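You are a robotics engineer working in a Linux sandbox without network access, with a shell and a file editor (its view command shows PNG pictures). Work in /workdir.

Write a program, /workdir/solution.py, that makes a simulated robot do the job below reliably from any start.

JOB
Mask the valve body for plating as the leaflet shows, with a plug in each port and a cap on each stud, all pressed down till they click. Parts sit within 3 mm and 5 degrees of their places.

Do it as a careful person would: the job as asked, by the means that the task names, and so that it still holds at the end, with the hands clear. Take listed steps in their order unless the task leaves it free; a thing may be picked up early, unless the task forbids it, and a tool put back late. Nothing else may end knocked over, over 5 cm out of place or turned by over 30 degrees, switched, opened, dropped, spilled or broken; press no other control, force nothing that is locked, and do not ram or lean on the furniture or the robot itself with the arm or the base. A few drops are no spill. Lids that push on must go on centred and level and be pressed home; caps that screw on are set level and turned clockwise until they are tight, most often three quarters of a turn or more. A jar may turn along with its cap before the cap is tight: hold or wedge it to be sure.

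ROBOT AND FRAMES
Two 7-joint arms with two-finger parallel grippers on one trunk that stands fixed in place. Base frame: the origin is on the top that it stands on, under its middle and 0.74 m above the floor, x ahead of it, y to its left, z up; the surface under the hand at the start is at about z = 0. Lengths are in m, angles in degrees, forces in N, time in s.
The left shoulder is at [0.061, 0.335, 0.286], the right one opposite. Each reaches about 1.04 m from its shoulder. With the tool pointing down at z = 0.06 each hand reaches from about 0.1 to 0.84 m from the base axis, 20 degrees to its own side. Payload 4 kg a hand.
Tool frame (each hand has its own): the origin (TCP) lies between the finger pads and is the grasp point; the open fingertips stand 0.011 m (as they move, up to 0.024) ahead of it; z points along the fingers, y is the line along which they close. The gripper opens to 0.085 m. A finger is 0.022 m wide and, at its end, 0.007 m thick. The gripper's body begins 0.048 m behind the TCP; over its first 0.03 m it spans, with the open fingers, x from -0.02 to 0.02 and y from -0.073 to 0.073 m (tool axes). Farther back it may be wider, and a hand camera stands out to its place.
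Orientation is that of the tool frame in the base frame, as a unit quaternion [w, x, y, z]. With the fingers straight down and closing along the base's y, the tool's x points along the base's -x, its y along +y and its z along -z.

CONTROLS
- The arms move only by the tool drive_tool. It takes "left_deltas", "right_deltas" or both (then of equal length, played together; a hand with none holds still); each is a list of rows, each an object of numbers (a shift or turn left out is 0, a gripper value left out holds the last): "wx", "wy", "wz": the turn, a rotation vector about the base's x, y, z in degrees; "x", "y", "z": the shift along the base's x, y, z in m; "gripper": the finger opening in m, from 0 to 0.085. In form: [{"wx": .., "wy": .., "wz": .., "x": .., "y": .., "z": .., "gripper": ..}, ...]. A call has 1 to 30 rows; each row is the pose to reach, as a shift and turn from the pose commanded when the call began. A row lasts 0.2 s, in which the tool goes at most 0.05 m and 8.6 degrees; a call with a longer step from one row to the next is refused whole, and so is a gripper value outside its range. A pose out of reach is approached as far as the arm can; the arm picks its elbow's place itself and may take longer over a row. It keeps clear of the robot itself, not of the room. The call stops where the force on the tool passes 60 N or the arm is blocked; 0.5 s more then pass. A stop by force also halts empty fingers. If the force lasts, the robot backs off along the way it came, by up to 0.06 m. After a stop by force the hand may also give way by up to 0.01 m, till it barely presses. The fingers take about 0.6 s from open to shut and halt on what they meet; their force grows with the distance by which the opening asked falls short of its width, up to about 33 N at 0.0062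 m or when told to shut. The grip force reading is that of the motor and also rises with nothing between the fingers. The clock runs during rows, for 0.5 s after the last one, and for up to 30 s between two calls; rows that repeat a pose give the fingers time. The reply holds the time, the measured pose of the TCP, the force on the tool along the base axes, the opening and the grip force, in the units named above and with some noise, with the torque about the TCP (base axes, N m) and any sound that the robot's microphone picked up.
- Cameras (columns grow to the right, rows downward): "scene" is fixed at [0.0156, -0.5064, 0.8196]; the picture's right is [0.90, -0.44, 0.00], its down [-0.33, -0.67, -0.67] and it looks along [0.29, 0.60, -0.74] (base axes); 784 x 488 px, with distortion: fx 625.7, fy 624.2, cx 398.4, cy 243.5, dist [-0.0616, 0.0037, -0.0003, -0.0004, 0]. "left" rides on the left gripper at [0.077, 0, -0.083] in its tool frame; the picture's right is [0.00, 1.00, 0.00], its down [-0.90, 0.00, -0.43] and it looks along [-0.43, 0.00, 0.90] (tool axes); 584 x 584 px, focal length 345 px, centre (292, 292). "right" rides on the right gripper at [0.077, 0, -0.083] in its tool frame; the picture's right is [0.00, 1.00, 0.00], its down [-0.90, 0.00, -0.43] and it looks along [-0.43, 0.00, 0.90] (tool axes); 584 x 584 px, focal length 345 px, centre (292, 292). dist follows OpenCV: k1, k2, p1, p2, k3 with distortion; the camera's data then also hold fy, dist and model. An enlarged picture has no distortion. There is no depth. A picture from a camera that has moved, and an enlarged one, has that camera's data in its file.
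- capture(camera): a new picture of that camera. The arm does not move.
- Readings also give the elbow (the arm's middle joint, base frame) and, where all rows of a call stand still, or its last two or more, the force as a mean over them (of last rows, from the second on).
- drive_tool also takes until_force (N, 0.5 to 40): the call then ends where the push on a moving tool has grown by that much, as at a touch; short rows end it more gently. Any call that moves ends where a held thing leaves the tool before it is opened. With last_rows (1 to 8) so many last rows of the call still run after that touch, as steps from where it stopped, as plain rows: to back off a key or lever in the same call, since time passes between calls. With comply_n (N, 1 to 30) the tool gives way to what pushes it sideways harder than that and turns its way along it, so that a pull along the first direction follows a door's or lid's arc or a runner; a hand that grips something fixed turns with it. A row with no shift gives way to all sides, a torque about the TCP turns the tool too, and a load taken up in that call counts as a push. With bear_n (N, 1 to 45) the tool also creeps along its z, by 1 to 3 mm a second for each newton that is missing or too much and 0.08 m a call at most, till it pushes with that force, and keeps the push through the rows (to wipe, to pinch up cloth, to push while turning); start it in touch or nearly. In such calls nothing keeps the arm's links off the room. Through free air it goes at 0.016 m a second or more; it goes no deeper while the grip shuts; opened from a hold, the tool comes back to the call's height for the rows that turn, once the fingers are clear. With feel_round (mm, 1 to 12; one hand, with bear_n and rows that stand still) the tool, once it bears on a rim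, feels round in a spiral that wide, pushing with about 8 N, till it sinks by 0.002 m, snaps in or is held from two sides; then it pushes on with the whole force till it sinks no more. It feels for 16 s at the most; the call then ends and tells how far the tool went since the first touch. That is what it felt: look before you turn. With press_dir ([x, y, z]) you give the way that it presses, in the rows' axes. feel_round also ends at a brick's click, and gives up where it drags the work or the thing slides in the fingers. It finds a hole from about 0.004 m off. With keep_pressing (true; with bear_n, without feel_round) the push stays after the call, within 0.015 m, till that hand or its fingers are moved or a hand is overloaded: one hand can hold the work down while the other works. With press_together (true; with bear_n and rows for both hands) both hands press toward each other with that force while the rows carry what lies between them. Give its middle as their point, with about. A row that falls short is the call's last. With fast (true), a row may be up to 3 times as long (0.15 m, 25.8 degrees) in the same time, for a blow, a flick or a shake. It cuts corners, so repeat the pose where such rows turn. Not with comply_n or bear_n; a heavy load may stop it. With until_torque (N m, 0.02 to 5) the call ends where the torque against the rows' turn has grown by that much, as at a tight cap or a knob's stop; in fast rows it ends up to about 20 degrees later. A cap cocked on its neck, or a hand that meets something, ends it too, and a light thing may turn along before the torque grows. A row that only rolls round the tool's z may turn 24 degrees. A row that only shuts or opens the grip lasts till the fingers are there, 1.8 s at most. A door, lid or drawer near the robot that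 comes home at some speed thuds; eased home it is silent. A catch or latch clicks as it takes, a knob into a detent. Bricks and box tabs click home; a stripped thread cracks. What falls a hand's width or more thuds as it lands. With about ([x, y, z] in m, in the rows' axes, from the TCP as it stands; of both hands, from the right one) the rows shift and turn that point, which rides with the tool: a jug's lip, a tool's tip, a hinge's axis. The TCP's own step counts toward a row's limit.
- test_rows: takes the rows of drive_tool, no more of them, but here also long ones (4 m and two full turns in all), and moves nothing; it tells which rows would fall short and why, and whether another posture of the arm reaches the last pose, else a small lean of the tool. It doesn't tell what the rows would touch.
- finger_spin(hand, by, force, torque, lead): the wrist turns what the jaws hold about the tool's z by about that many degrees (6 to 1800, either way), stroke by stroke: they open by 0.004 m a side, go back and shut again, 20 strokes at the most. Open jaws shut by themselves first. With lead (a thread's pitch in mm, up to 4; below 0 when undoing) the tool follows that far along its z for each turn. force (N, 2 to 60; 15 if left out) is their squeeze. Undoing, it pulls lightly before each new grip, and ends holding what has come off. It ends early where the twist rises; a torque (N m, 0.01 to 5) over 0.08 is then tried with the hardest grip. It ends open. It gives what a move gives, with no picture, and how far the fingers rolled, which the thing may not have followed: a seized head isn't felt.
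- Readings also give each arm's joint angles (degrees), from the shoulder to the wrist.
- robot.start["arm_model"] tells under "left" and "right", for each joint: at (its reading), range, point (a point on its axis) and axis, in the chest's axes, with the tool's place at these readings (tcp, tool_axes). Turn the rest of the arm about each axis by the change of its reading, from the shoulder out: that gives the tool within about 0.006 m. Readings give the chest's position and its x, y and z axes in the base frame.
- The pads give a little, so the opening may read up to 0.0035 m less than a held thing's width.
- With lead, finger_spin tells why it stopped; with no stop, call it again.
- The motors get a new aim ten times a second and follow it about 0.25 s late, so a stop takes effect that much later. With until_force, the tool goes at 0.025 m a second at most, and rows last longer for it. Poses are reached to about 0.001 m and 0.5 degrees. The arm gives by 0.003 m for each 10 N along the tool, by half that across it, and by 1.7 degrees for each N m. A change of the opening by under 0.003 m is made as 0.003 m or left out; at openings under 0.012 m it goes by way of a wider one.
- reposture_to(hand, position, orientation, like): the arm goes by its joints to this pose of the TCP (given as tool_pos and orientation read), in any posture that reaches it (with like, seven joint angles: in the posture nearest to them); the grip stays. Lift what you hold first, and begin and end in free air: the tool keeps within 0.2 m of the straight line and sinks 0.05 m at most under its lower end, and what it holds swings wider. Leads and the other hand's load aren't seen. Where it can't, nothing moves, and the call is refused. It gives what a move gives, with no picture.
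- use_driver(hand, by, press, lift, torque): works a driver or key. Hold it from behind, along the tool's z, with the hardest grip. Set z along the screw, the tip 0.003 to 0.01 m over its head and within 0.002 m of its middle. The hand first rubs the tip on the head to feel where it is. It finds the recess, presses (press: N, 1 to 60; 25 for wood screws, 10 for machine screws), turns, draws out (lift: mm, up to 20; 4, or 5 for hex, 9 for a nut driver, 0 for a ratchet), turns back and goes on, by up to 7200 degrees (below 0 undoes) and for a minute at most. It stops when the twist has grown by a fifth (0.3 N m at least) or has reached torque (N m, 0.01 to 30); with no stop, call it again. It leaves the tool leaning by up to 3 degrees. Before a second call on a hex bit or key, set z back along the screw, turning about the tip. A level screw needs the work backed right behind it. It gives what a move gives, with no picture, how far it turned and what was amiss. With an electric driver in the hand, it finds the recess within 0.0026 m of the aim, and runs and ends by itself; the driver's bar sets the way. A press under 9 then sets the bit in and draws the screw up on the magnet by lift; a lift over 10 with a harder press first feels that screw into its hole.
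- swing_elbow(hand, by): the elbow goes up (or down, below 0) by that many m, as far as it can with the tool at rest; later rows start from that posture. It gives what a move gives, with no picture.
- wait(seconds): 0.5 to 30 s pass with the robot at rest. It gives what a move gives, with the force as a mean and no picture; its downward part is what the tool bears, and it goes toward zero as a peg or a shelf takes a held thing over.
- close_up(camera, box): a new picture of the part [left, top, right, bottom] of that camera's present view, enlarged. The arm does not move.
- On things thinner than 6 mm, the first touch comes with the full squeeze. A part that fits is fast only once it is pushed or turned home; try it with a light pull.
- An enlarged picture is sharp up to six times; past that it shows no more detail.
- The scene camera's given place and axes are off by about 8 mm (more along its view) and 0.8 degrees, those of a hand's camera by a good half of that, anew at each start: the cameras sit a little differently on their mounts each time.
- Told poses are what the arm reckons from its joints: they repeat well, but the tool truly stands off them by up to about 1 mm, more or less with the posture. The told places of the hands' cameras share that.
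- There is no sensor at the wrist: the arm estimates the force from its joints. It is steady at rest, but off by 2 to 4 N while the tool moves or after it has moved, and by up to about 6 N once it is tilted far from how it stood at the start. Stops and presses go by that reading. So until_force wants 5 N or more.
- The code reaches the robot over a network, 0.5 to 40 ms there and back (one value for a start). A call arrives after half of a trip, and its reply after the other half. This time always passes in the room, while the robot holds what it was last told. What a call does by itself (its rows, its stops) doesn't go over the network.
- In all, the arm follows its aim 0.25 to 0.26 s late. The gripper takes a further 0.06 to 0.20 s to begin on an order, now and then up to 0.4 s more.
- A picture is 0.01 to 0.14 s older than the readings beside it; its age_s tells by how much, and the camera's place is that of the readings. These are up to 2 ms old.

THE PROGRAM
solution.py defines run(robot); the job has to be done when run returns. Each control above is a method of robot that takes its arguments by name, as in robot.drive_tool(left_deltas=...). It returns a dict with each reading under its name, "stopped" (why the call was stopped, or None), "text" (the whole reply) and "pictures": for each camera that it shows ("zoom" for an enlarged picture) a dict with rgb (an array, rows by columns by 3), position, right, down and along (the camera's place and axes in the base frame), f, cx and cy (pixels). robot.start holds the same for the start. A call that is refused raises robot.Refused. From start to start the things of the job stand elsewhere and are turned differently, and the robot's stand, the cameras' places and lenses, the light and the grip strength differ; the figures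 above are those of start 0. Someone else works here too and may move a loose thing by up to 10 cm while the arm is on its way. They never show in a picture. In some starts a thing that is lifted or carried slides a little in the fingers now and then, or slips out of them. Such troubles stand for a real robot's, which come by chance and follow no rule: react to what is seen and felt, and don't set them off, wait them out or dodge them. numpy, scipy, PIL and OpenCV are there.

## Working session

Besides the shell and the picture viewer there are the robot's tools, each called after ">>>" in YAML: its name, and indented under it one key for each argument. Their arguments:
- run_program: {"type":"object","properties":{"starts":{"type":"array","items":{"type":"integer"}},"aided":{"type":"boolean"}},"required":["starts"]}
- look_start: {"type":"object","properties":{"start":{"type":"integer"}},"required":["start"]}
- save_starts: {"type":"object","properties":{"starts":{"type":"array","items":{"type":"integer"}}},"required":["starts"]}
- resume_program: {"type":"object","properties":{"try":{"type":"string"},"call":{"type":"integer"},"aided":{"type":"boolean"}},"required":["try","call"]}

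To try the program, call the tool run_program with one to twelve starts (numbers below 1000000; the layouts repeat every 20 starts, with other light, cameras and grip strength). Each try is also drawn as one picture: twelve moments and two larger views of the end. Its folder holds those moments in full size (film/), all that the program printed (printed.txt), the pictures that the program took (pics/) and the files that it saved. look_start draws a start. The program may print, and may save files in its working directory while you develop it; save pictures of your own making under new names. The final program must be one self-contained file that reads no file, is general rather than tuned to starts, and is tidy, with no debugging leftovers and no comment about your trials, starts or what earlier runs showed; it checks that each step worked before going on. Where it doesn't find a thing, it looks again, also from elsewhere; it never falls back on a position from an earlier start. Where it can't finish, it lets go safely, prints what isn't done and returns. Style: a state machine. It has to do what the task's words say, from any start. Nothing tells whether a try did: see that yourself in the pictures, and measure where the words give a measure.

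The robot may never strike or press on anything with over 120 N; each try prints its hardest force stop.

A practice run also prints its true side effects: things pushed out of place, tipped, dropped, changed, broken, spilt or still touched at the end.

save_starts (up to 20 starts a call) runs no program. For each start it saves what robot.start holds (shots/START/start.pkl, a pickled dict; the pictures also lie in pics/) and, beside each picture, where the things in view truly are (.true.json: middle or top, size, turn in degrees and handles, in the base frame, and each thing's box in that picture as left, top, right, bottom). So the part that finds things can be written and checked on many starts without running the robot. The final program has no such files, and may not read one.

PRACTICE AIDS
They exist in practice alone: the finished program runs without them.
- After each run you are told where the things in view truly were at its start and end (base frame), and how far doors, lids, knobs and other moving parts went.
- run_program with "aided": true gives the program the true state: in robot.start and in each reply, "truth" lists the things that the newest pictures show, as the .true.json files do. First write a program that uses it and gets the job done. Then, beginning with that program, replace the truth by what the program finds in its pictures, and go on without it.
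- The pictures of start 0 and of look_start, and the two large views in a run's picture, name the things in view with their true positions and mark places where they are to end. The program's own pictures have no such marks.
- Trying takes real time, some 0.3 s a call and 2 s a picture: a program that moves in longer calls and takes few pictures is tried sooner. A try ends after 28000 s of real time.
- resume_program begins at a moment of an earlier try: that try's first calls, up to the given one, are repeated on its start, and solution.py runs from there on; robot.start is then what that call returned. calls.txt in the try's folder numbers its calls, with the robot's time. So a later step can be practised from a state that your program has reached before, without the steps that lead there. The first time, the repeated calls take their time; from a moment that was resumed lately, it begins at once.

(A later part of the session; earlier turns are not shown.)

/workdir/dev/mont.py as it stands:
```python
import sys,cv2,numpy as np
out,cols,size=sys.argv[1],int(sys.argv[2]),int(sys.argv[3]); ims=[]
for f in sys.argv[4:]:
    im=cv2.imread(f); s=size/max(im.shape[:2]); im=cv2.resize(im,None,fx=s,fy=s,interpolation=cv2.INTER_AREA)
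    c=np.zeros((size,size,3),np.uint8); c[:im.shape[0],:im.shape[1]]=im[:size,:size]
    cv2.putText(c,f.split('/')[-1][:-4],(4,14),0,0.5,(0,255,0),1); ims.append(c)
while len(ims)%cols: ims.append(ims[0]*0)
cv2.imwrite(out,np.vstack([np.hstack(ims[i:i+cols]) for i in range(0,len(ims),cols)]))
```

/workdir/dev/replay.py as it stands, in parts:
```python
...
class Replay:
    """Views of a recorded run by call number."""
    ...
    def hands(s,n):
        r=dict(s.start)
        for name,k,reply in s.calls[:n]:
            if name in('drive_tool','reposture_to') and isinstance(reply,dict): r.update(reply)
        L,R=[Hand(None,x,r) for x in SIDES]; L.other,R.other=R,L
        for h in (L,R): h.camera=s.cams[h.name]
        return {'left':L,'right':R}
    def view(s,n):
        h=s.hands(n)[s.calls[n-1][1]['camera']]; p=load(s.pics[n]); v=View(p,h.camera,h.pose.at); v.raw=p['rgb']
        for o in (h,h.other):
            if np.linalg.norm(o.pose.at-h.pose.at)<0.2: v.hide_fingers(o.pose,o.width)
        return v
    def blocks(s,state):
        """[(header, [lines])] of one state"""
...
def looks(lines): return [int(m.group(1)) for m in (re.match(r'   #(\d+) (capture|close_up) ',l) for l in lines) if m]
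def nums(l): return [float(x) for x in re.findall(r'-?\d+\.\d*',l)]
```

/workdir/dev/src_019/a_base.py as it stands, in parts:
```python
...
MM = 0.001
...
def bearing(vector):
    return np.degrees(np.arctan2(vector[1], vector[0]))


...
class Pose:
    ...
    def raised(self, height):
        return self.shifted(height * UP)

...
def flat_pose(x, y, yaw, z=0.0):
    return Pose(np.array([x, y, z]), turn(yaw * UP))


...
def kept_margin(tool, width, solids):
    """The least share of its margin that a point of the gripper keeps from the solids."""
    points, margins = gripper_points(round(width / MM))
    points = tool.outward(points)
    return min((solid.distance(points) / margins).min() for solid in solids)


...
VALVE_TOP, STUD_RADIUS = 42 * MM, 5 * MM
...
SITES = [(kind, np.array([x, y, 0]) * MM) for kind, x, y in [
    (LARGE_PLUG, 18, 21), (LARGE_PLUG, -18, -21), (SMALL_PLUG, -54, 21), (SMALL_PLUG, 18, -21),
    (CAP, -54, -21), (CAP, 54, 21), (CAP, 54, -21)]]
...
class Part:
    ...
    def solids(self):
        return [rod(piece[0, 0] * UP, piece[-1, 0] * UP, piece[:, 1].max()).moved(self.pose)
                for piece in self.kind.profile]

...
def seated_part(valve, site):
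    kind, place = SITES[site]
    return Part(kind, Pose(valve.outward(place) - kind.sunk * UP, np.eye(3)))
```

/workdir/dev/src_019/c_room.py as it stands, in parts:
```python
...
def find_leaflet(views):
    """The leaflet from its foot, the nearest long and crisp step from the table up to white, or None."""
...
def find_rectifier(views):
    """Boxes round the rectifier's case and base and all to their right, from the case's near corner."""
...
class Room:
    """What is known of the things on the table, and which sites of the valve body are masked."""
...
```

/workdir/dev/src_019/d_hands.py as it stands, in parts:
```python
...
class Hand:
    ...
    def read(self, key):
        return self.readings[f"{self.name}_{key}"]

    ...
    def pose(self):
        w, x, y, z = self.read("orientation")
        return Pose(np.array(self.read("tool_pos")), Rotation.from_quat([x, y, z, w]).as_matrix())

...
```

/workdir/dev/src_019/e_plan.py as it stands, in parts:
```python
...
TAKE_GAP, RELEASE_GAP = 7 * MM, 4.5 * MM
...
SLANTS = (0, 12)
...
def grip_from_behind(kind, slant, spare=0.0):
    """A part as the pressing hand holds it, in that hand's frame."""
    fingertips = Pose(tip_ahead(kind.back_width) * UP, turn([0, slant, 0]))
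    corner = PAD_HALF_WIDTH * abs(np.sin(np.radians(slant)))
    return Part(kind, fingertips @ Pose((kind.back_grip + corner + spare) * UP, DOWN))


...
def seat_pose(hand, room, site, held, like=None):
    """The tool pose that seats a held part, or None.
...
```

View /workdir/runs/021_start137/film.png

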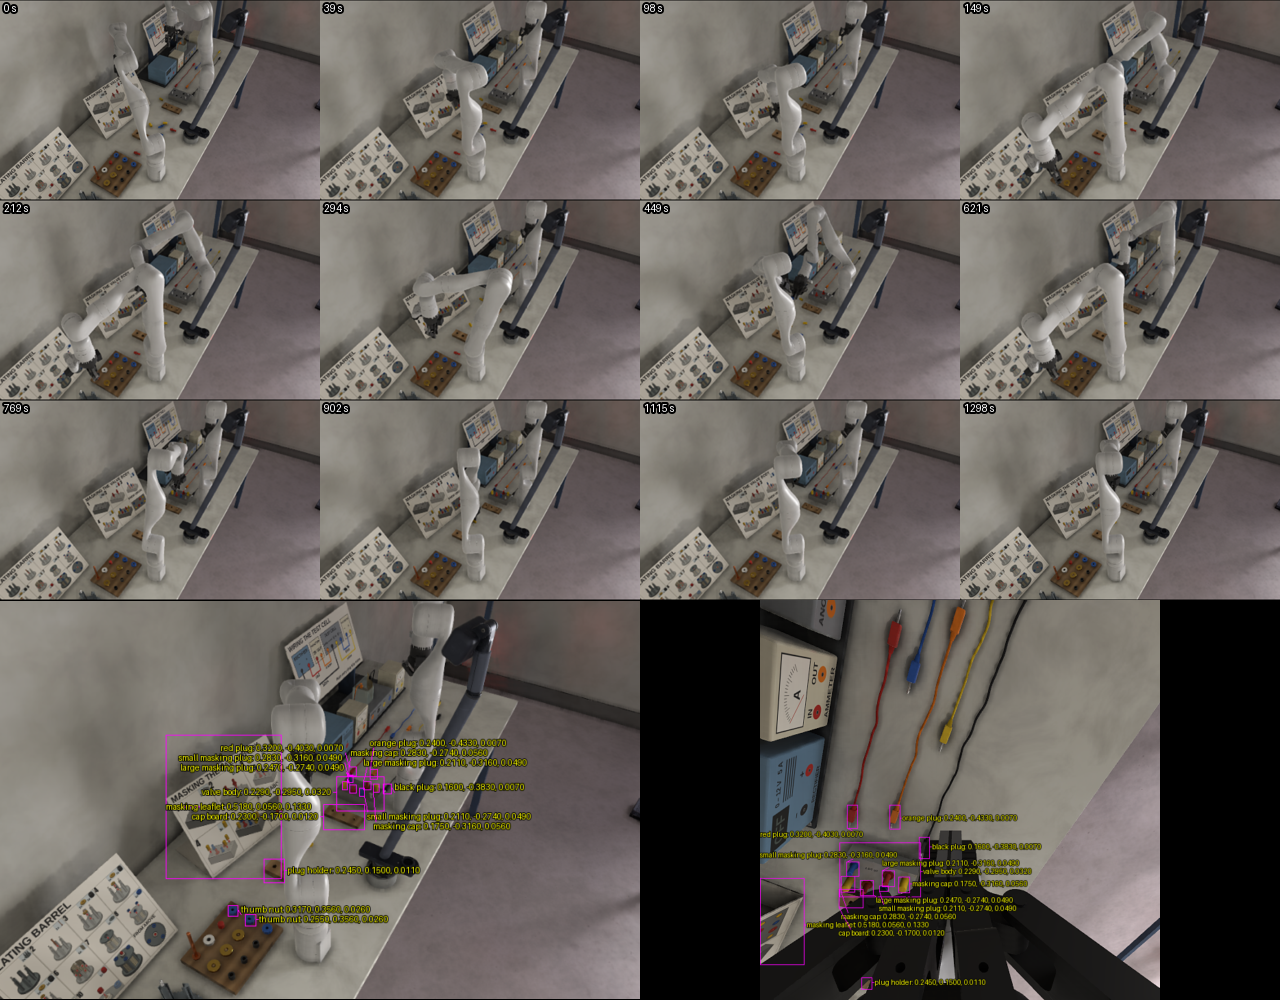

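```bash
cd /workdir; cat dev/src/d_hands.py; cat dev/harness.py; cat dev/build.sh; cat dev/replay.py
```

```text
# ---------------------------------------------------------------- the arms

SIDES = {"left": 1, "right": -1}
SHOULDER = np.array([0.06, 0.33, 0.286])
UPPER_ARM, FOREARM, WRIST_LENGTH = 0.42, 0.315, 0.309
JOINT_LIMITS, LEAST_BEND = np.array([172, 124, 172, 144, 172, 115, 170]), 15


class Setback(Exception):
    """A step didn't work out."""


def oriented(yaw, lean=(0, 0, 0)):
    """The axes of a tool that points down, is turned by yaw and then leaned by a rotation vector."""
    return turn(lean) @ turn(yaw * UP) @ DOWN


def looking_from(eye, yaw, tilt):
    """The tool pose that puts the camera there, with the fingers tilted toward the camera's side."""
    axes = turn(yaw * UP) @ oriented(0, [0, tilt, 0])
    return Pose(eye - axes @ CAMERA_MOUNT.at, axes)


def yaw_and_lean(axes):
    hinge = np.cross(-UP, axes[:, 2])
    lean = hinge * angle_between(-UP, axes[:, 2]) / max(np.linalg.norm(hinge), 1e-9)
    return bearing((turn(-lean) @ axes @ DOWN)[:, 0]), lean


class Hand:
    """One arm with its gripper and camera. Both hands share the newest readings.

    barred holds poses that the hand has failed to reach or to grasp from, so as to try others.
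    """

    def __init__(self, robot, name, readings):
        self.robot, self.name, self.side, self.readings = robot, name, SIDES[name], readings
        self.camera = Camera()
        self.other = None
        self.barred = []
        self.heard_click = False

    def read(self, key):
        return self.readings[f"{self.name}_{key}"]

    @property
    def pose(self):
        w, x, y, z = self.read("orientation")
        return Pose(np.array(self.read("tool_pos")), Rotation.from_quat([x, y, z, w]).as_matrix())

    @property
    def width(self):
        return self.read("gripper_width")

    @property
    def holds(self):
        return self.width > 5 * MM and self.read("grasp_force") > 8

    def joints(self, pose):
        """The joint angles that reach a pose with the elbow up."""
        mirror = np.diag([1, self.side, 1])
        wrist = mirror @ pose.backed(WRIST_LENGTH).at - SHOULDER
        bend = np.arccos(np.clip((wrist @ wrist - UPPER_ARM ** 2 - FOREARM ** 2) / (2 * UPPER_ARM * FOREARM), -1, 1))
        lift = np.degrees(np.arctan2(np.hypot(*wrist[:2]), wrist[2])
                          - np.arctan2(FOREARM * np.sin(bend), UPPER_ARM + FOREARM * np.cos(bend)))
        forearm = turn(bearing(wrist) * UP) @ turn([0, lift + np.degrees(bend), 0])
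        tool = forearm.T @ mirror @ pose.axes @ mirror @ turn(180 * UP)
        roll = (bearing(tool[:, 2]) + 90) % 180 - 90
        tool = turn(-roll * UP) @ tool
        pitch = np.degrees(np.arctan2(tool[0, 2], tool[2, 2]))
        return np.array([-bearing(wrist), lift, 0, np.degrees(bend), roll, pitch, bearing(tool[1, 1::-1])])

    def is_in_range(self, pose):
        joints = self.joints(pose)
        return np.all(np.abs(joints) < JOINT_LIMITS) and joints[3] > LEAST_BEND

    def can_reach(self, *poses):
        return all(self.is_in_range(pose) and not any(pose.is_near(barred, 6 * MM, 8) for barred in self.barred)
                   for pose in poses)

    def easy_yaw(self, pose):
        """The yaw at which the last joint is in the middle of its range."""
        return bearing(pose.backed(WRIST_LENGTH).at - SHOULDER * [1, self.side, 1]) + 180 * self.side

    def path(self, ways, step, angle_step):
        """Poses in short steps through the ways, turning so that the last joint keeps in range."""
        at, (yaw, lean) = self.pose.at, yaw_and_lean(self.pose.axes)
        yaw = nearest_turn(yaw, self.easy_yaw(self.pose) - self.side * self.read("joint angles")[6])
        poses = []
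        for way in ways:
            next_yaw, next_lean = yaw_and_lean(way.axes)
            next_yaw = nearest_turn(next_yaw, self.easy_yaw(way))
            swing = np.linalg.norm([*(next_lean - lean), next_yaw - yaw])
            count = int(max(np.linalg.norm(way.at - at) / step, swing / angle_step)) + 1
            poses += [Pose(at + (way.at - at) * share,
                           oriented(yaw + (next_yaw - yaw) * share, lean + (next_lean - lean) * share))
                      for share in np.arange(1, count + 1) / count]
            at, yaw, lean = way.at, next_yaw, next_lean
        return poses

    def deltas(self, poses, start, width=None):
        rows = [dict(zip(("x", "y", "z", "wx", "wy", "wz"), np.r_[
            pose.at - start.at, Rotation.from_matrix(pose.axes @ start.axes.T).as_rotvec(degrees=True)
        ].tolist())) for pose in poses]
        if width is not None:
            rows[0]["gripper"] = float(width)
        return {f"{self.name}_deltas": rows}

    def way_is_open(self, *ways):
        """Whether the robot itself finds the straight lines through these poses within reach."""
        reply = self.robot.test_rows(**self.deltas(self.path(ways, 0.05, 20), self.pose))
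        return "every row is in reach" in reply["text"]

    def drive(self, poses, start, width=None, **options):
        reply = self.robot.drive_tool(**self.deltas(poses, start, width), **options)
        self.readings.update(reply)
        self.heard_click |= any(line.startswith("heard") and ("snap" in line or "click" in line)
                                for line in reply["text"].splitlines())
        return reply

    def go(self, *ways, width=None):
        """Goes along straight lines through free air."""
        poses, start = self.path(ways, 0.04, 7) + [ways[-1]], self.pose
        for first in range(0, len(poses), 30):
            reply = self.drive(poses[first:first + 30], start, width)
            if reply["stopped"] or "out of reach" in reply["text"]:
                self.barred.append(ways[-1])
                raise Setback(f"the {self.name} hand didn't get through: {reply['stopped'] or 'out of reach'}")
            start = poses[first:first + 30][-1]

    def feel_toward(self, goal, step=5 * MM, force=10):
        """Goes slowly toward a pose and stops at a touch; tells whether it touched anything."""
        poses, start = self.path([goal], step, 2) + [goal], self.pose
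        for first in range(0, len(poses), 30):
            if self.drive(poses[first:first + 30], start, until_force=force)["stopped"]:
                return True
            start = poses[first:first + 30][-1]
        return False

    def close_in(self, goal):
        """Goes the last stretch along the fingers, slowly and exactly, with nothing to be touched."""
        for pose in (goal.backed(0.03), goal):
            self.feel_toward(pose)
            if not self.pose.is_near(pose, 2.5 * MM, 3):
                self.barred.append(goal)
                raise Setback(f"something is in the {self.name} hand's way")
            if not self.pose.is_near(pose, 0.8 * MM, 1):
                self.drive([pose] * 2, self.pose)

    def travel(self, goal):
        """Goes by the joints, in hops along the straight line with the elbow up; tells whether it got there."""
        for pose in self.path([goal], 0.3, 120):
            orientation = np.roll(Rotation.from_matrix(pose.axes).as_quat(), 1)
            try:
                reply = self.robot.reposture_to(
                    hand=self.name, position=pose.at.tolist(), orientation=orientation.tolist(),
                    like=np.clip(self.joints(pose), -JOINT_LIMITS, JOINT_LIMITS).tolist())
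            except self.robot.Refused:
                return False
            self.readings.update(reply)
            if reply["stopped"]:
                raise Setback(f"the {self.name} hand was stopped: {reply['stopped']}")
        return True

    def bear_down(self, force, **options):
        self.drive([self.pose] * 8, self.pose, bear_n=force, press_dir=(-UP).tolist(), **options)

    def grip(self, width):
        self.drive([self.pose] * 2, self.pose, width)

    def look(self, at=None, reach=None):
        """A view; with a point, an enlarged one of what lies within reach of it."""
        if at is None:
            picture = self.robot.capture(camera=self.name)["pictures"][self.name]
        else:
            local = (self.pose @ CAMERA_MOUNT @ self.camera.offset).inward(at)
            half = int(np.clip(FOCAL_LENGTH * reach / local[2], 49, PICTURE_SIZE / 2))
            middle = np.clip(PICTURE_SIZE / 2 + FOCAL_LENGTH * local[:2] / local[2], half, PICTURE_SIZE - half)
            frame_box = [int(edge) for edge in (*(middle.round() - half), *(middle.round() + half))]
            picture = self.robot.close_up(camera=self.name, box=frame_box)["pictures"]["zoom"]
        view = View(picture, self.camera, self.pose.at)
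        for hand in (self, self.other):
            if np.linalg.norm(hand.pose.at - self.pose.at) < 0.2:
                view.hide_fingers(hand.pose, hand.width)
        return view



# ================= development harness =================
import pickle, time
np.set_printoptions(precision=2, suppress=True, linewidth=200)
_log = None; _depth = 0
def P(*a): print(*a, file=_log, flush=True)
class Spy:
    def __init__(s, robot): s.r, s.start, s.Refused, s.calls, s.n = robot, robot.start, robot.Refused, [], 0
    def __getattr__(s, name):
        f = getattr(s.r, name)
        def call(**k):
            s.n += 1
            if s.n > 1700 or time.time() - T0 > 4800: raise RuntimeError('harness cap')
            try: reply = f(**k)
            except s.Refused as e:
                s.calls.append((name, k, str(e))); P('   #%d REFUSED' % s.n, name, e); raise
            slim = {a: b for a, b in reply.items() if a != 'pictures'}
            slim['pictures'] = {c: {a: b for a, b in p.items() if a != 'rgb'} for c, p in (reply.get('pictures') or {}).items()}
            s.calls.append((name, k, slim))
            text = reply['text']
            odd = [l[:110] for l in text.split('\n') if l and not l.startswith(('left_', 'right_', 't:', 'chest', 'left joints', 'right joints', 'stopped in'))]
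            if name in ('drive_tool', 'reposture_to'):
                h = k.get('hand') or [a for a in k if a.endswith('_deltas')][0].split('_')[0]
                opts = {a: b for a, b in k.items() if a in ('until_force', 'bear_n', 'feel_round')}
                P('   #%d %s %s t%.0f' % (s.n, name[:5], h[0], reply['t']), np.array(reply[h + '_tool_pos']) * 1e3, 'F', reply[h + '_force'], 'w%.1f' % (reply[h + '_gripper_width'] * 1e3), opts or '', (reply['stopped'] or '')[:75], odd or '', 'q', np.int32(reply[h + '_joint angles']) if name[0] == 'r' else '')
            elif name == 'test_rows' and 'every row is in reach' not in text: P('   #%d TEST' % s.n, text[:500])
            elif name != 'test_rows': P('   #%d %s %s' % (s.n, name, k['camera']))
            return reply
        return call
def _wrap(owner, name, show):
    f = owner[name] if isinstance(owner, dict) else getattr(owner, name)
    def g(*a, **k):
        global _depth
        t = time.process_time(); quiet = name == 'faces_right_way'; _depth += quiet; r = f(*a, **k); _depth -= quiet
        if not _depth: P('  ', name, show(r, *a), '(%.1fs)' % (time.process_time() - t))
        return r
    if isinstance(owner, dict): owner[name] = g
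    else: setattr(owner, name, g)
def _pose(p): return 'None' if p is None else '%s yaw %.1f' % (p.at * 1e3, bearing(p.axes[:, 0]))
def _part(p): return '%s m%.2f mid %s axis %s low %.1f' % (p.kind.name, p.match, p.middle * 1e3, p.axis, p.lowest * 1e3)
def _grasp(g, part, *a):
    if g is None: return 'None'
    h = part.moved(g.tool.inverse()); return '%s cost %.1f w%.0f open%.0f lean %.0f mid %s axis %s' % (g.hand.name, g.cost, g.width * 1e3, g.opening * 1e3, angle_between(g.tool.axes[:, 2], -UP), h.middle * 1e3, h.axis)
def instrument():
    G = globals()
    _wrap(G, 'search_valve', lambda r, *a: _pose(r))
    _wrap(G, 'fit_valve', lambda r, *a: '%s %s' % (_pose(r[0]), r[1]))
    _wrap(G, 'calibrate_camera', lambda r, c, s: '%s err %.2f off %s' % (_pose(r[0]), r[1] * 1e3, c.offset.at * 1e3))
    _wrap(G, 'fit_part', lambda r, g, *a: '%s d %s' % (_part(r), (r.middle - g.middle) * 1e3))
    _wrap(G, 'find_part', lambda r, *a: _part(r))
    _wrap(G, 'best_grasp', _grasp)
    _wrap(G, 'find_leaflet', lambda r, *a: r and '%s half %s' % (r.pose.outward(r.half * [-1, 0, -1]), r.half))
    _wrap(G, 'find_rectifier', lambda r, *a: r and r[0].pose.outward(r[0].half * [-1, 1, 1]))
    _wrap(G, 'stands_in_site', lambda r, *a: r)
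    _wrap(G, 'covered', lambda r, v, p, s: (s, r and round(float(r), 2)))
    _wrap(G, 'faces_right_way', lambda r, *a: r)
    _wrap(Job, 'measure_held', lambda r, j, *a: 'HELD front %s axis %s m%.2f' % (j.held.pose.at * 1e3, j.held.axis, j.held.match))
    def state(name):
        f = getattr(Job, name)
        def g(job):
            P('==', name.upper(), 'site', len(job.room.filled), job.hand.name, 'call', job.hands[0].robot.n, 'real %.0f' % (time.time() - T0))
            try: r = f(job)
            except Exception as e: P('!! SETBACK', name, type(e).__name__, e); (type(e) is Setback or P(__import__('traceback').format_exc())); raise
            if name == 'survey': P('   spots', [(s.kind.name, np.round(s.place[:2], 3).tolist()) for s in job.spots])
            if name == 'align' and job.seat is not None: P('   seat', _pose(job.seat))
            return r
        setattr(Job, name, g)
    for s in State:
        if s is not State.END: state(s.name.lower())
T0 = time.time()
def run(robot):
    global _log
    _log = open('log.txt', 'w'); instrument(); spy = Spy(robot)
    job = Job(spy)
    try: job.run()
    except Exception:
        import traceback; P(traceback.format_exc()); print(traceback.format_exc()[-600:])
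    finally:
        pickle.dump(({a: b for a, b in robot.start.items() if a != 'pictures'}, spy.calls), open('calls.pkl', 'wb'))
        pickle.dump({h.name: (h.camera.white, h.camera.offset.at, h.camera.offset.axes) for h in job.hands}, open('cams.pkl', 'wb'))
        if job.room.valve is not None: P('VALVE', _pose(job.room.valve), 'filled', job.room.filled)
        P('real %.0f cpu %.0f' % (time.time() - T0, time.process_time()))
#!/bin/bash
cd /workdir; cat dev/src/*.py > solution.py
[ "$1" = dev ] && cat dev/harness.py >> solution.py
[ -n "$2" ] && cat $2 >> solution.py
python3 -m py_compile solution.py && rm -rf __pycache__
exec(open('dev/common.py').read())
from pics import picmap
class Replay:
    """Views of a recorded run by call number."""
    def __init__(s,run,fresh=False):
        s.run=run; s.start,s.calls=pickle.load(open(run+'/calls.pkl','rb')); s.pics=picmap(run); s.log=open(run+'/log.txt').read().split('\n')
        s.cams={}
        for n,(w,a,b) in pickle.load(open(run+'/cams.pkl','rb')).items():
            c=s.cams[n]=Camera(); c.white=w
            if not fresh: c.offset=Pose(a,b)
    def hands(s,n):
        r=dict(s.start)
        for name,k,reply in s.calls[:n]:
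            if name in('drive_tool','reposture_to') and isinstance(reply,dict): r.update(reply)
        L,R=[Hand(None,x,r) for x in SIDES]; L.other,R.other=R,L
        for h in (L,R): h.camera=s.cams[h.name]
        return {'left':L,'right':R}
    def view(s,n):
        h=s.hands(n)[s.calls[n-1][1]['camera']]; p=load(s.pics[n]); v=View(p,h.camera,h.pose.at); v.raw=p['rgb']
        for o in (h,h.other):
            if np.linalg.norm(o.pose.at-h.pose.at)<0.2: v.hide_fingers(o.pose,o.width)
        return v
    def blocks(s,state):
        """[(header, [lines])] of one state"""
        out=[];cur=None
        for l in s.log:
            if l.startswith('=='):
                cur=[] if l.split()[1]==state else None
                if cur is not None: out.append((l,cur))
            elif cur is not None: cur.append(l)
        return out
import re
def looks(lines): return [int(m.group(1)) for m in (re.match(r'   #(\d+) (capture|close_up) ',l) for l in lines) if m]
def nums(l): return [float(x) for x in re.findall(r'-?\d+\.\d*',l)]
```

```bash
cd /workdir; sed -n '480,560p' runs/021_start137/calls.txt | awk '{printf "%s:%s ", $1,$4} END {print ""}'; cat dev/src/c_room.py; cat dev/common.py; cat dev/t_seat.py; cat dev/pics.py
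```

```text
480:drive_tool 481:drive_tool 482:drive_tool 483:drive_tool 484:drive_tool 485:reposture_to 486:capture 487:reposture_to 488:drive_tool 489:drive_tool 490:drive_tool 491:test_rows 492:drive_tool 493:reposture_to 494:capture 495:close_up 496:reposture_to 497:close_up 498:reposture_to 499:test_rows 500:drive_tool 501:close_up 502:drive_tool 503:drive_tool 504:drive_tool 505:drive_tool 506:drive_tool 507:drive_tool 508:drive_tool 509:reposture_to 510:capture 511:reposture_to 512:drive_tool 513:drive_tool 514:drive_tool 515:test_rows 516:drive_tool 517:reposture_to 518:capture 519:close_up 520:reposture_to 521:close_up 522:reposture_to 523:test_rows 524:drive_tool 525:close_up 526:drive_tool 527:drive_tool 528:drive_tool 529:drive_tool 530:drive_tool 531:reposture_to 532:capture 533:reposture_to 534:drive_tool 535:drive_tool 536:drive_tool 537:test_rows 538:drive_tool 539:reposture_to 540:capture 541:close_up 542:reposture_to 543:close_up 544:reposture_to 545:test_rows 546:drive_tool 547:close_up 548:drive_tool 549:drive_tool 550:drive_tool 551:drive_tool 552:drive_tool 553:reposture_to 554:capture 555:reposture_to 556:drive_tool 557:drive_tool 558:drive_tool 559:test_rows 560:drive_tool 

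# ---------------------------------------------------------------- the room

# The mast's foot, bracket, plate and pole, and the columns of the arms.
ROBOT_SOLIDS = [rod((0, 0, 0), (0, 0, 0.045), 0.049), box((-0.04, -0.032, 0), (0.04, 0.032, 0.09)),
                box((-0.1, -0.028, 0.085), (0.076, 0.028, 0.112)), rod((-0.022, 0, 0.085), (-0.2, 0, 0.7), 0.02),
                rod((0.06, 0.33, 0), (0.06, 0.33, 0.75), 0.05), rod((0.06, -0.33, 0), (0.06, -0.33, 0.75), 0.05)]
TABLE_MIDDLE = np.array([0.27, 0.0, 0.0])
LEAFLET_WIDTH, LEAFLET_LEAN, LEAFLET_TO_WALL = 0.42, 28, 0.17
LEAST_BOARD_HEIGHT, BOARD_HEIGHT, TRAY_HEIGHT, TRAY_LEAST_WIDTH = 14 * MM, 24 * MM, 38 * MM, 80 * MM
PEG_PITCH, PEG_RADIUS = 44 * MM, 4.5 * MM


def leaflet_solid(foot, right, left):
    """A slab that leans back from its foot, with these ends."""
    return box((0, right, 0), (0.2, left, 0.31)).moved(foot @ Pose(np.zeros(3), turn([0, LEAFLET_LEAN, 0])))


def find_leaflet(views):
    """The leaflet from its foot, the nearest long and crisp step from the table up to white, or None."""
    corner, shape, window = np.array([0.3, -0.48]), (300, 960), int(LEAFLET_WIDTH / MM)
    steps = np.zeros(shape, np.float32)
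    for view in views:
        brightness, shown = level_map(view, view.brightness, 0.0, corner, shape)
        saturation, _ = level_map(view, view.hsv[..., 1], 0.0, corner, shape)
        plain = 1 - grown(np.uint8((saturation > 0.25) | ~shown), 4)
        rise = gaussian_filter1d(brightness, 1.5, axis=0, order=1)
        crisp = np.minimum(rise, rise - gaussian_filter1d(rise, 5, axis=0))
        steps = np.maximum(steps, np.clip(crisp / 0.015 - 0.5, 0, 1) * plain)
    best = (0.0, None)
    for slope in np.linspace(-0.35, 0.35, 141):
        shear = np.float32([[1, 0, 0], [slope, 1, -slope * shape[1] / 2]])
        straight = cv2.warpAffine(steps, shear, shape[::-1], flags=cv2.INTER_LINEAR | cv2.WARP_INVERSE_MAP)
        for row, scores in enumerate(cv2.blur(straight, (window, 1), borderType=cv2.BORDER_CONSTANT)):
            merit = scores.max() + 1 - row / shape[0]
            if scores.max() > 0.35 and merit > best[0]:
                middles = corner[1] + np.flatnonzero(scores > scores.max() - 0.02) * MM
                foot = flat_pose(corner[0] + row * MM, 0, -np.degrees(np.arctan(slope)))
                best = merit, leaflet_solid(foot, middles[0] - LEAFLET_WIDTH / 2, middles[-1] + LEAFLET_WIDTH / 2)
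    return best[1]


def find_rectifier(views):
    """Boxes round the rectifier's case and base and all to their right, from the case's near corner."""
    cases = [np.float32(view.on_level(border, 0.0)[:, :2])
             for view in views for border in borders(view.mask("steel blue") * (view.hidden == 0))]
    cases = [case for case in cases if cv2.contourArea(case) > 0.06 ** 2 and np.all(case * [1, -1] > [0.3, 0.15])]
    if not cases:
        return []
    case = max(cases, key=cv2.contourArea)
    return [box((case[:, 0].min() - more, case[:, 1].max() + more, 0), (0.8, -1.2, height))
            for more, height in [(0.008, 0.16), (0.022, 0.015)]]


class Room:
    """What is known of the things on the table, and which sites of the valve body are masked."""

    def __init__(self):
        self.leaflet, self.rectifier, self.valve, self.filled = None, [], None, set()

    def seated_parts(self):
        return [seated_part(self.valve, site) for site in self.filled]

    def backdrop(self):
        """The leaflet, the next bench place's leaflet to its left, the wall and the rectifier."""
        if self.leaflet is None:
            return []
        foot = self.leaflet.pose.outward(self.leaflet.half * [-1, 0, -1])[0]
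        return [self.leaflet, leaflet_solid(flat_pose(foot, 0, 0), 0.42, 1.2),
                box((foot + LEAFLET_TO_WALL, -1.2, 0), (0.8, 1.2, 0.5)), *self.rectifier]

    def solids(self):
        solids = ROBOT_SOLIDS + self.backdrop()
        if self.valve is not None:
            studs = [rod(place, place + CAP.stroke * UP, STUD_RADIUS) for kind, place in SITES if kind is CAP]
            solids += [solid.moved(self.valve) for solid in [box((*-VALVE_HALF, -VALVE_TOP), (*VALVE_HALF, 0))] + studs]
            solids += [solid for part in self.seated_parts() for solid in part.solids]
        return solids

    def hide_backdrop(self, view):
        view.hidden |= view.silhouette([solid.surface(0.05) for solid in self.backdrop()])

    def spot_valve(self, view):
        """Follows the valve body if a view shows it elsewhere; tells whether it shows it at all."""
        seen = search_valve(view)
        if seen is not None and (self.valve is None or not seen.is_near(self.valve, 3 * MM, 4)):
            self.valve = seen
        return seen is not None

    def measure_valve(self, view, filled):
        """Takes the valve body's exact pose from a near view; tells whether three ports fitted."""
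        valve, matches = fit_valve(view, self.valve, filled)
        if np.sum(matches > 0.45) >= 3:
            self.valve = valve
        return np.sum(matches > 0.45) >= 3

    def loose_patches(self, view, colour, height, *parts):
        """The patches of a colour in a view from above, but for the seated parts and the given ones."""
        known = view.silhouette([piece for part in [*self.seated_parts(), *parts] for piece in part.pieces])
        return patches(view, view.mask(colour) * (grown(known, 3) + view.hidden == 0), height)

    def spots(self, view, kind):
        """Where a view from above shows something that may be a loose part of this kind."""
        trays = [board for board in self.loose_patches(view, "wood", TRAY_HEIGHT)
                 if 2 * board.half[1] > TRAY_LEAST_WIDTH]
        return [patch.pose.at for patch in self.loose_patches(view, kind.colour, 2 * kind.rest_height)
                if 7 * MM < patch.half[0] < 48 * MM and 4 * MM < patch.half[1] < 28 * MM
                and all(tray.distance(patch.pose.at) > 0 for tray in trays)]

    def boards(self, view, part):
        """The wooden things in a view from above. A part that rests on one shows how high it is."""
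        solids, points = [], np.vstack([solid.surface(3 * MM) for solid in part.solids])
        for board in self.loose_patches(view, "wood", BOARD_HEIGHT, part):
            (length, width, _), base = board.half, board.pose.raised(-BOARD_HEIGHT / 2)
            over = np.all(np.abs(base.inward(points)[:, :2]) < board.half[:2] - 3 * MM, axis=1)
            height = max(LEAST_BOARD_HEIGHT, points[over, 2].min(initial=BOARD_HEIGHT))
            if 2 * width > TRAY_LEAST_WIDTH:
                height = TRAY_HEIGHT
            solids.append(box((-length, -width, 0), (length, width, height)).moved(base))
            solids += [rod((x, 0, 0), (x, 0, BOARD_HEIGHT), PEG_RADIUS).moved(base) for x in (-PEG_PITCH, 0, PEG_PITCH)]
        return solids

    def other_parts(self, view, part):
        return [patch for kind in KINDS for patch in self.loose_patches(view, kind.colour, 2 * kind.radius, part)]

import sys,time,pickle,os; sys.path.insert(0,'dev')
from data import *
exec(''.join(open(f).read() for f in sorted(glob.glob('dev/src/*.py'))))
np.set_printoptions(precision=2,suppress=True,linewidth=190)
_cals=pickle.load(open('dev/cals.pkl','rb'))
def old_view(d,h,p,width=0.085):
    cam=Camera(); cam.white,a,b=_cals[d,h]; cam.offset=Pose(a,b)
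    tool=Pose(p['position'],frame(p['along'],p['right']))@CAMERA_MOUNT.inverse()
    v=View(p,cam,tool.at); v.hide_fingers(tool,width); v.raw=p['rgb']; return v
exec(open('dev/capset.py').read().split('def episodes')[0])
import glob
runs={}
for run in sorted(glob.glob('runs/01[13456]_*')): runs[int(run.split('start')[1])%20]=run
rng=np.random.default_rng(0)
for lay in sorted(runs)[int(sys.argv[1])::2]:
    r=Replay(runs[lay]); room=Room(); views=[r.view(n) for n in looks(r.blocks('SURVEY')[0][1])]
    room.leaflet=find_leaflet(views); room.rectifier=find_rectifier(views)
    v=nums([l for l in r.log if l.startswith('VALVE')][0]); hs=list(r.hands(10).values()); out=[]; tmax=0
    for site in range(7):
        room.filled=set(range(site)); kind=SITES[site][0]; res=[]
        for h in hs:
            ks=[]
            for k in range(6):
                room.valve=flat_pose(v[0]*MM+rng.normal()*.0006,v[1]*MM+rng.normal()*.0006,v[3],VALVE_TOP)
                held=grip_from_behind(kind,rng.uniform(0,6)*MM); held=Part(kind,Pose(held.pose.at+rng.normal(size=3)*[.0015,.0008,0],frame_round(np.r_[rng.normal(size=2)*[.025,.01],-1])))
                t=time.time(); p=seat_pose(h,room,site,held); tmax=max(tmax,time.time()-t)
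                ks.append(0 if p is None else min(kept_margin(p.raised(z),kind.back_width+2*RELEASE_GAP,room.solids()) for z in (0,.025,.05)))
            res.append('%.1f'%min(1,min(ks)) if max(ks)>0 else '---')
        out.append('/'.join(res).replace('1.0','ok'))
    print(lay,'  '.join(out),'t%.1f'%tmax,flush=True)
"""map harness call number -> picture file"""
import re,glob,sys
def picmap(run):
    ns=[int(m.group(1)) for m in (re.match(r'   #(\d+) (capture|close_up) ',l) for l in open(run+'/log.txt')) if m]
    fs=sorted(glob.glob(run+'/pics/*.png'),key=lambda f:int(f.split('/')[-1].split('_')[0]))
    fs=[f for f in fs if not f.split('/')[-1].startswith('000_')]
    return dict(zip(ns,fs))
if __name__=='__main__':
    m=picmap(sys.argv[1]); print(' '.join(m[int(a)] for a in sys.argv[2:]))
```

```bash
cd /workdir; ls runs | grep -E "start(17|37|57|77|97|117)$"; head -3 dev/capset.py; cat > /tmp/t137.py <<'E'
exec(open('dev/replay.py').read())
import glob
r=Replay('runs/019_start97'); room=Room(); views=[r.view(n) for n in looks(r.blocks('SURVEY')[0][1])]
room.leaflet=find_leaflet(views); room.rectifier=find_rectifier(views)
v=nums([l for l in r.log if l.startswith('VALVE')][0]); hs=list(r.hands(10).values()); print(v)
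for yaw in (v[3], v[3]+180):
  for site in range(7):
    room.filled=set(range(site)); room.valve=flat_pose(v[0]*MM,v[1]*MM,yaw,VALVE_TOP)
    out=[]
    for h in hs:
      for sl in SLANTS:
        p=seat_pose(h,room,site,grip_from_behind(SITES[site][0],sl))
        out.append('%s/%d:%s'%(h.name[0],sl,'-' if p is None else '%.0f k%.1f'%(bearing(p.axes[:,0]),min(kept_margin(p.raised(z),SITES[site][0].back_width+2*RELEASE_GAP,room.solids()) for z in (0,.025,.05)))))
    print(site,seated_part(room.valve,site).pose.at*1e3,out)
E
python3 /tmp/t137.py; grep -n "==\|seat " runs/019_start97/log.txt | tail -30
```

```text
004_start17
011_start37
014_start17
015_start17
016_start57
017_start77
018_start17
019_start97
021_start117
"""dataset of cap looks: (run, call, kind of look, believed part, truly right?)"""
exec(open('dev/replay.py').read())
def part_from(l,kind=None):
[229.46, -294.81, 41.62, -179.7]
0 [ 211.57 -315.9    28.  ] ['l/0:38 k4.2', 'l/12:38 k6.1', 'r/0:-', 'r/12:-']
1 [ 247.35 -273.72   28.  ] ['l/0:-113 k3.9', 'l/12:-113 k4.6', 'r/0:-', 'r/12:-49 k3.3']
2 [ 283.57 -315.53   28.  ] ['l/0:155 k4.7', 'l/12:155 k5.0', 'r/0:-', 'r/12:95 k5.1']
3 [ 211.35 -273.9    28.  ] ['l/0:-38 k4.4', 'l/12:-38 k4.9', 'r/0:-', 'r/12:10 k5.1']
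4 [ 283.35 -273.53   42.  ] ['l/0:-155 k5.3', 'l/12:-155 k5.0', 'r/0:-155 k5.3', 'r/12:-87 k2.1']
5 [ 175.57 -316.09   42.  ] ['l/0:47 k1.2', 'l/12:19 k2.8', 'r/0:-', 'r/12:-']
6 [ 175.35 -274.09   42.  ] ['l/0:-18 k2.5', 'l/12:-18 k3.3', 'r/0:-', 'r/12:-']
0 [ 247.35 -273.72   28.  ] ['l/0:-142 k4.4', 'l/12:-142 k1.9', 'r/0:-', 'r/12:-50 k3.4']
1 [ 211.57 -315.9    28.  ] ['l/0:67 k3.3', 'l/12:67 k4.3', 'r/0:-', 'r/12:-']
2 [ 175.35 -274.09   28.  ] ['l/0:-25 k1.8', 'l/12:-25 k3.2', 'r/0:-', 'r/12:-']
3 [ 247.57 -315.72   28.  ] ['l/0:142 k5.1', 'l/12:142 k3.3', 'r/0:-', 'r/12:62 k3.4']
4 [ 175.57 -316.09   42.  ] ['l/0:45 k1.1', 'l/12:25 k2.6', 'r/0:-', 'r/12:-']
5 [ 283.35 -273.53   42.  ] ['l/0:-161 k5.3', 'l/12:-161 k5.2', 'r/0:-153 k5.3', 'r/12:-85 k2.0']
6 [ 283.57 -315.53   42.  ] ['l/0:162 k3.7', 'l/12:162 k3.3', 'r/0:-', 'r/12:98 k1.9']
601:== PUT_DOWN site 4 right call 371 real 848
611:== CHOOSE site 4 right call 380 real 881
612:== INSPECT site 4 right call 380 real 881
627:== PLAN site 4 right call 385 real 888
629:== PICK site 4 right call 385 real 888
640:== HAND_OVER site 4 right call 394 real 904
664:== ALIGN site 4 left call 414 real 944
673:   seat [ 283.41 -273.34   83.76] yaw -154.6
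674:== PRESS site 4 left call 419 real 956
681:== CHECK site 4 left call 426 real 977
689:== CHOOSE site 5 left call 427 real 979
690:== INSPECT site 5 left call 427 real 979
706:== PLAN site 5 left call 433 real 988
708:== PICK site 5 left call 433 real 988
724:== HAND_OVER site 5 right call 447 real 1013
748:== ALIGN site 5 left call 467 real 1047
757:   seat [ 174.74 -315.73   83.46] yaw 46.7
758:== PRESS site 5 left call 472 real 1058
765:== CHECK site 5 left call 479 real 1076
774:== CHOOSE site 6 left call 480 real 1077
775:== INSPECT site 6 left call 480 real 1077
791:== PLAN site 6 left call 486 real 1086
793:== PICK site 6 left call 486 real 1086
809:== HAND_OVER site 6 right call 500 real 1105
832:== ALIGN site 6 left call 519 real 1136
840:   seat [ 175.49 -273.65   80.63] yaw -18.1
841:== PRESS site 6 left call 523 real 1143
848:== CHECK site 6 left call 530 real 1164
858:== CHOOSE site 7 left call 531 real 1165
859:== FINISH site 7 left call 531 real 1165
```

```bash
cd /workdir; ls runs/021_start137/pics/*.png | sed 's/.*\///' | tr '\n' ' ' | cut -c1-4000; echo; cat runs/021_start137/pics/571_left.json
```

```text
000_left.png 000_right.png 000_scene.png 015_left.png 019_left.png 032_right.png 035_right.png 038_zoom.png 040_zoom.png 043_zoom.png 046_zoom.png 056_zoom.png 058_zoom.png 061_zoom.png 063_zoom.png 071_right.png 072_zoom.png 075_zoom.png 077_right.png 078_zoom.png 080_zoom.png 085_zoom.png 100_zoom.png 101_zoom.png 113_right.png 122_right.png 123_zoom.png 125_zoom.png 130_zoom.png 145_zoom.png 146_zoom.png 153_zoom.png 154_zoom.png 163_zoom.png 164_zoom.png 172_zoom.png 176_left.png 177_zoom.png 179_zoom.png 189_zoom.png 203_zoom.png 204_zoom.png 210_zoom.png 211_zoom.png 220_zoom.png 221_zoom.png 229_zoom.png 232_left.png 233_zoom.png 235_zoom.png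 239_zoom.png 248_left.png 257_left.png 258_zoom.png 260_zoom.png 270_zoom.png 284_zoom.png 285_zoom.png 291_zoom.png 292_zoom.png 301_zoom.png 302_zoom.png 309_zoom.png 312_left.png 313_zoom.png 315_zoom.png 324_zoom.png 339_zoom.png 340_zoom.png 346_zoom.png 347_zoom.png 355_zoom.png 356_zoom.png 363_zoom.png 371_right.png 372_zoom.png 374_zoom.png 379_zoom.png 394_zoom.png 395_zoom.png 402_zoom.png 403_zoom.png 412_zoom.png 413_zoom.png 421_zoom.png 424_left.png 425_zoom.png 427_zoom.png 437_zoom.png 451_zoom.png 452_zoom.png 458_zoom.png 459_zoom.png 467_zoom.png 468_zoom.png 475_zoom.png 479_left.png 481_left.png 482_zoom.png 484_zoom.png 493_zoom.png 501_right.png 509_left.png 510_zoom.png 512_zoom.png 516_zoom.png 520_left.png 522_left.png 523_zoom.png 525_zoom.png 529_zoom.png 538_left.png 546_left.png 547_zoom.png 549_zoom.png 553_zoom.png 563_left.png 571_left.png 572_zoom.png 574_zoom.png 578_zoom.png 586_left.png 594_left.png 595_zoom.png 597_zoom.png 601_zoom.png 609_left.png 617_left.png 618_zoom.png 620_zoom.png 624_zoom.png 631_left.png 640_left.png 641_zoom.png 643_zoom.png 647_zoom.png 654_left.png 662_left.png 663_zoom.png 666_zoom.png 670_zoom.png 677_left.png 685_left.png 686_zoom.png 688_zoom.png 693_zoom.png 700_left.png 708_left.png 709_zoom.png 711_zoom.png 715_zoom.png 722_left.png 731_left.png 732_zoom.png 734_zoom.png 738_zoom.png 746_left.png 

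{"position": [0.2713, 0.0, 0.4008], "right": [-0.8434, -0.5373, 0.003], "down": [-0.5218, 0.8202, 0.2345], "along": [-0.1284, 0.1963, -0.9721], "f": 345.2, "cx": 292.0, "cy": 292.0, "age_s": 0.099}
```

```bash
cd /workdir; P=runs/021_start137/pics; python3 dev/mont.py /tmp/m.png 4 400 $P/481_left.png $P/493_zoom.png $P/501_right.png $P/509_left.png $P/516_zoom.png $P/522_left.png $P/529_zoom.png $P/538_left.png $P/546_left.png $P/553_zoom.png $P/571_left.png $P/578_zoom.png; for n in 493_zoom 516_zoom 529_zoom 553_zoom 578_zoom 601_zoom 624_zoom; do cat $P/$n.json; echo; done
```

```text
{"position": [0.3535, -0.0101, 0.1875], "right": [-0.5329, -0.8462, 0.0003], "down": [-0.7635, 0.4811, 0.4308], "along": [-0.3646, 0.2294, -0.9024], "f": 1504.6, "cx": 344.3, "cy": 257.1, "age_s": 0.081}
{"position": [0.2922, 0.0328, 0.1891], "right": [-0.8246, -0.5658, 0.0001], "down": [-0.5106, 0.7442, 0.4307], "along": [-0.2437, 0.3551, -0.9025], "f": 1482.4, "cx": 257.6, "cy": 274.8, "age_s": 0.09}
{"position": [0.2967, 0.0299, 0.1889], "right": [-0.8084, -0.5885, -0.0022], "down": [-0.5323, 0.7297, 0.4291], "along": [-0.251, 0.348, -0.9033], "f": 1504.6, "cx": 257.1, "cy": 265.9, "age_s": 0.11}
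{"position": [0.3578, -0.0213, 0.1886], "right": [-0.2237, -0.9746, -0.0007], "down": [-0.88, 0.2017, 0.43], "along": [-0.4189, 0.0968, -0.9028], "f": 1504.6, "cx": 261.5, "cy": 265.9, "age_s": 0.082}
{"position": [0.3589, -0.0207, 0.1886], "right": [-0.2231, -0.9748, -0.003], "down": [-0.8793, 0.2, 0.4322], "along": [-0.4206, 0.0991, -0.9018], "f": 1504.6, "cx": 257.1, "cy": 265.9, "age_s": 0.093}
{"position": [0.3571, -0.0192, 0.1882], "right": [-0.2253, -0.9743, 0.0019], "down": [-0.8767, 0.2037, 0.436], "along": [-0.4252, 0.0966, -0.9], "f": 1504.6, "cx": 257.1, "cy": 270.2, "age_s": 0.101}
{"position": [0.358, -0.0202, 0.188], "right": [-0.2283, -0.9736, -0.0007], "down": [-0.8788, 0.2057, 0.4305], "along": [-0.419, 0.0989, -0.9026], "f": 1504.6, "cx": 257.1, "cy": 265.9, "age_s": 0.098}
```

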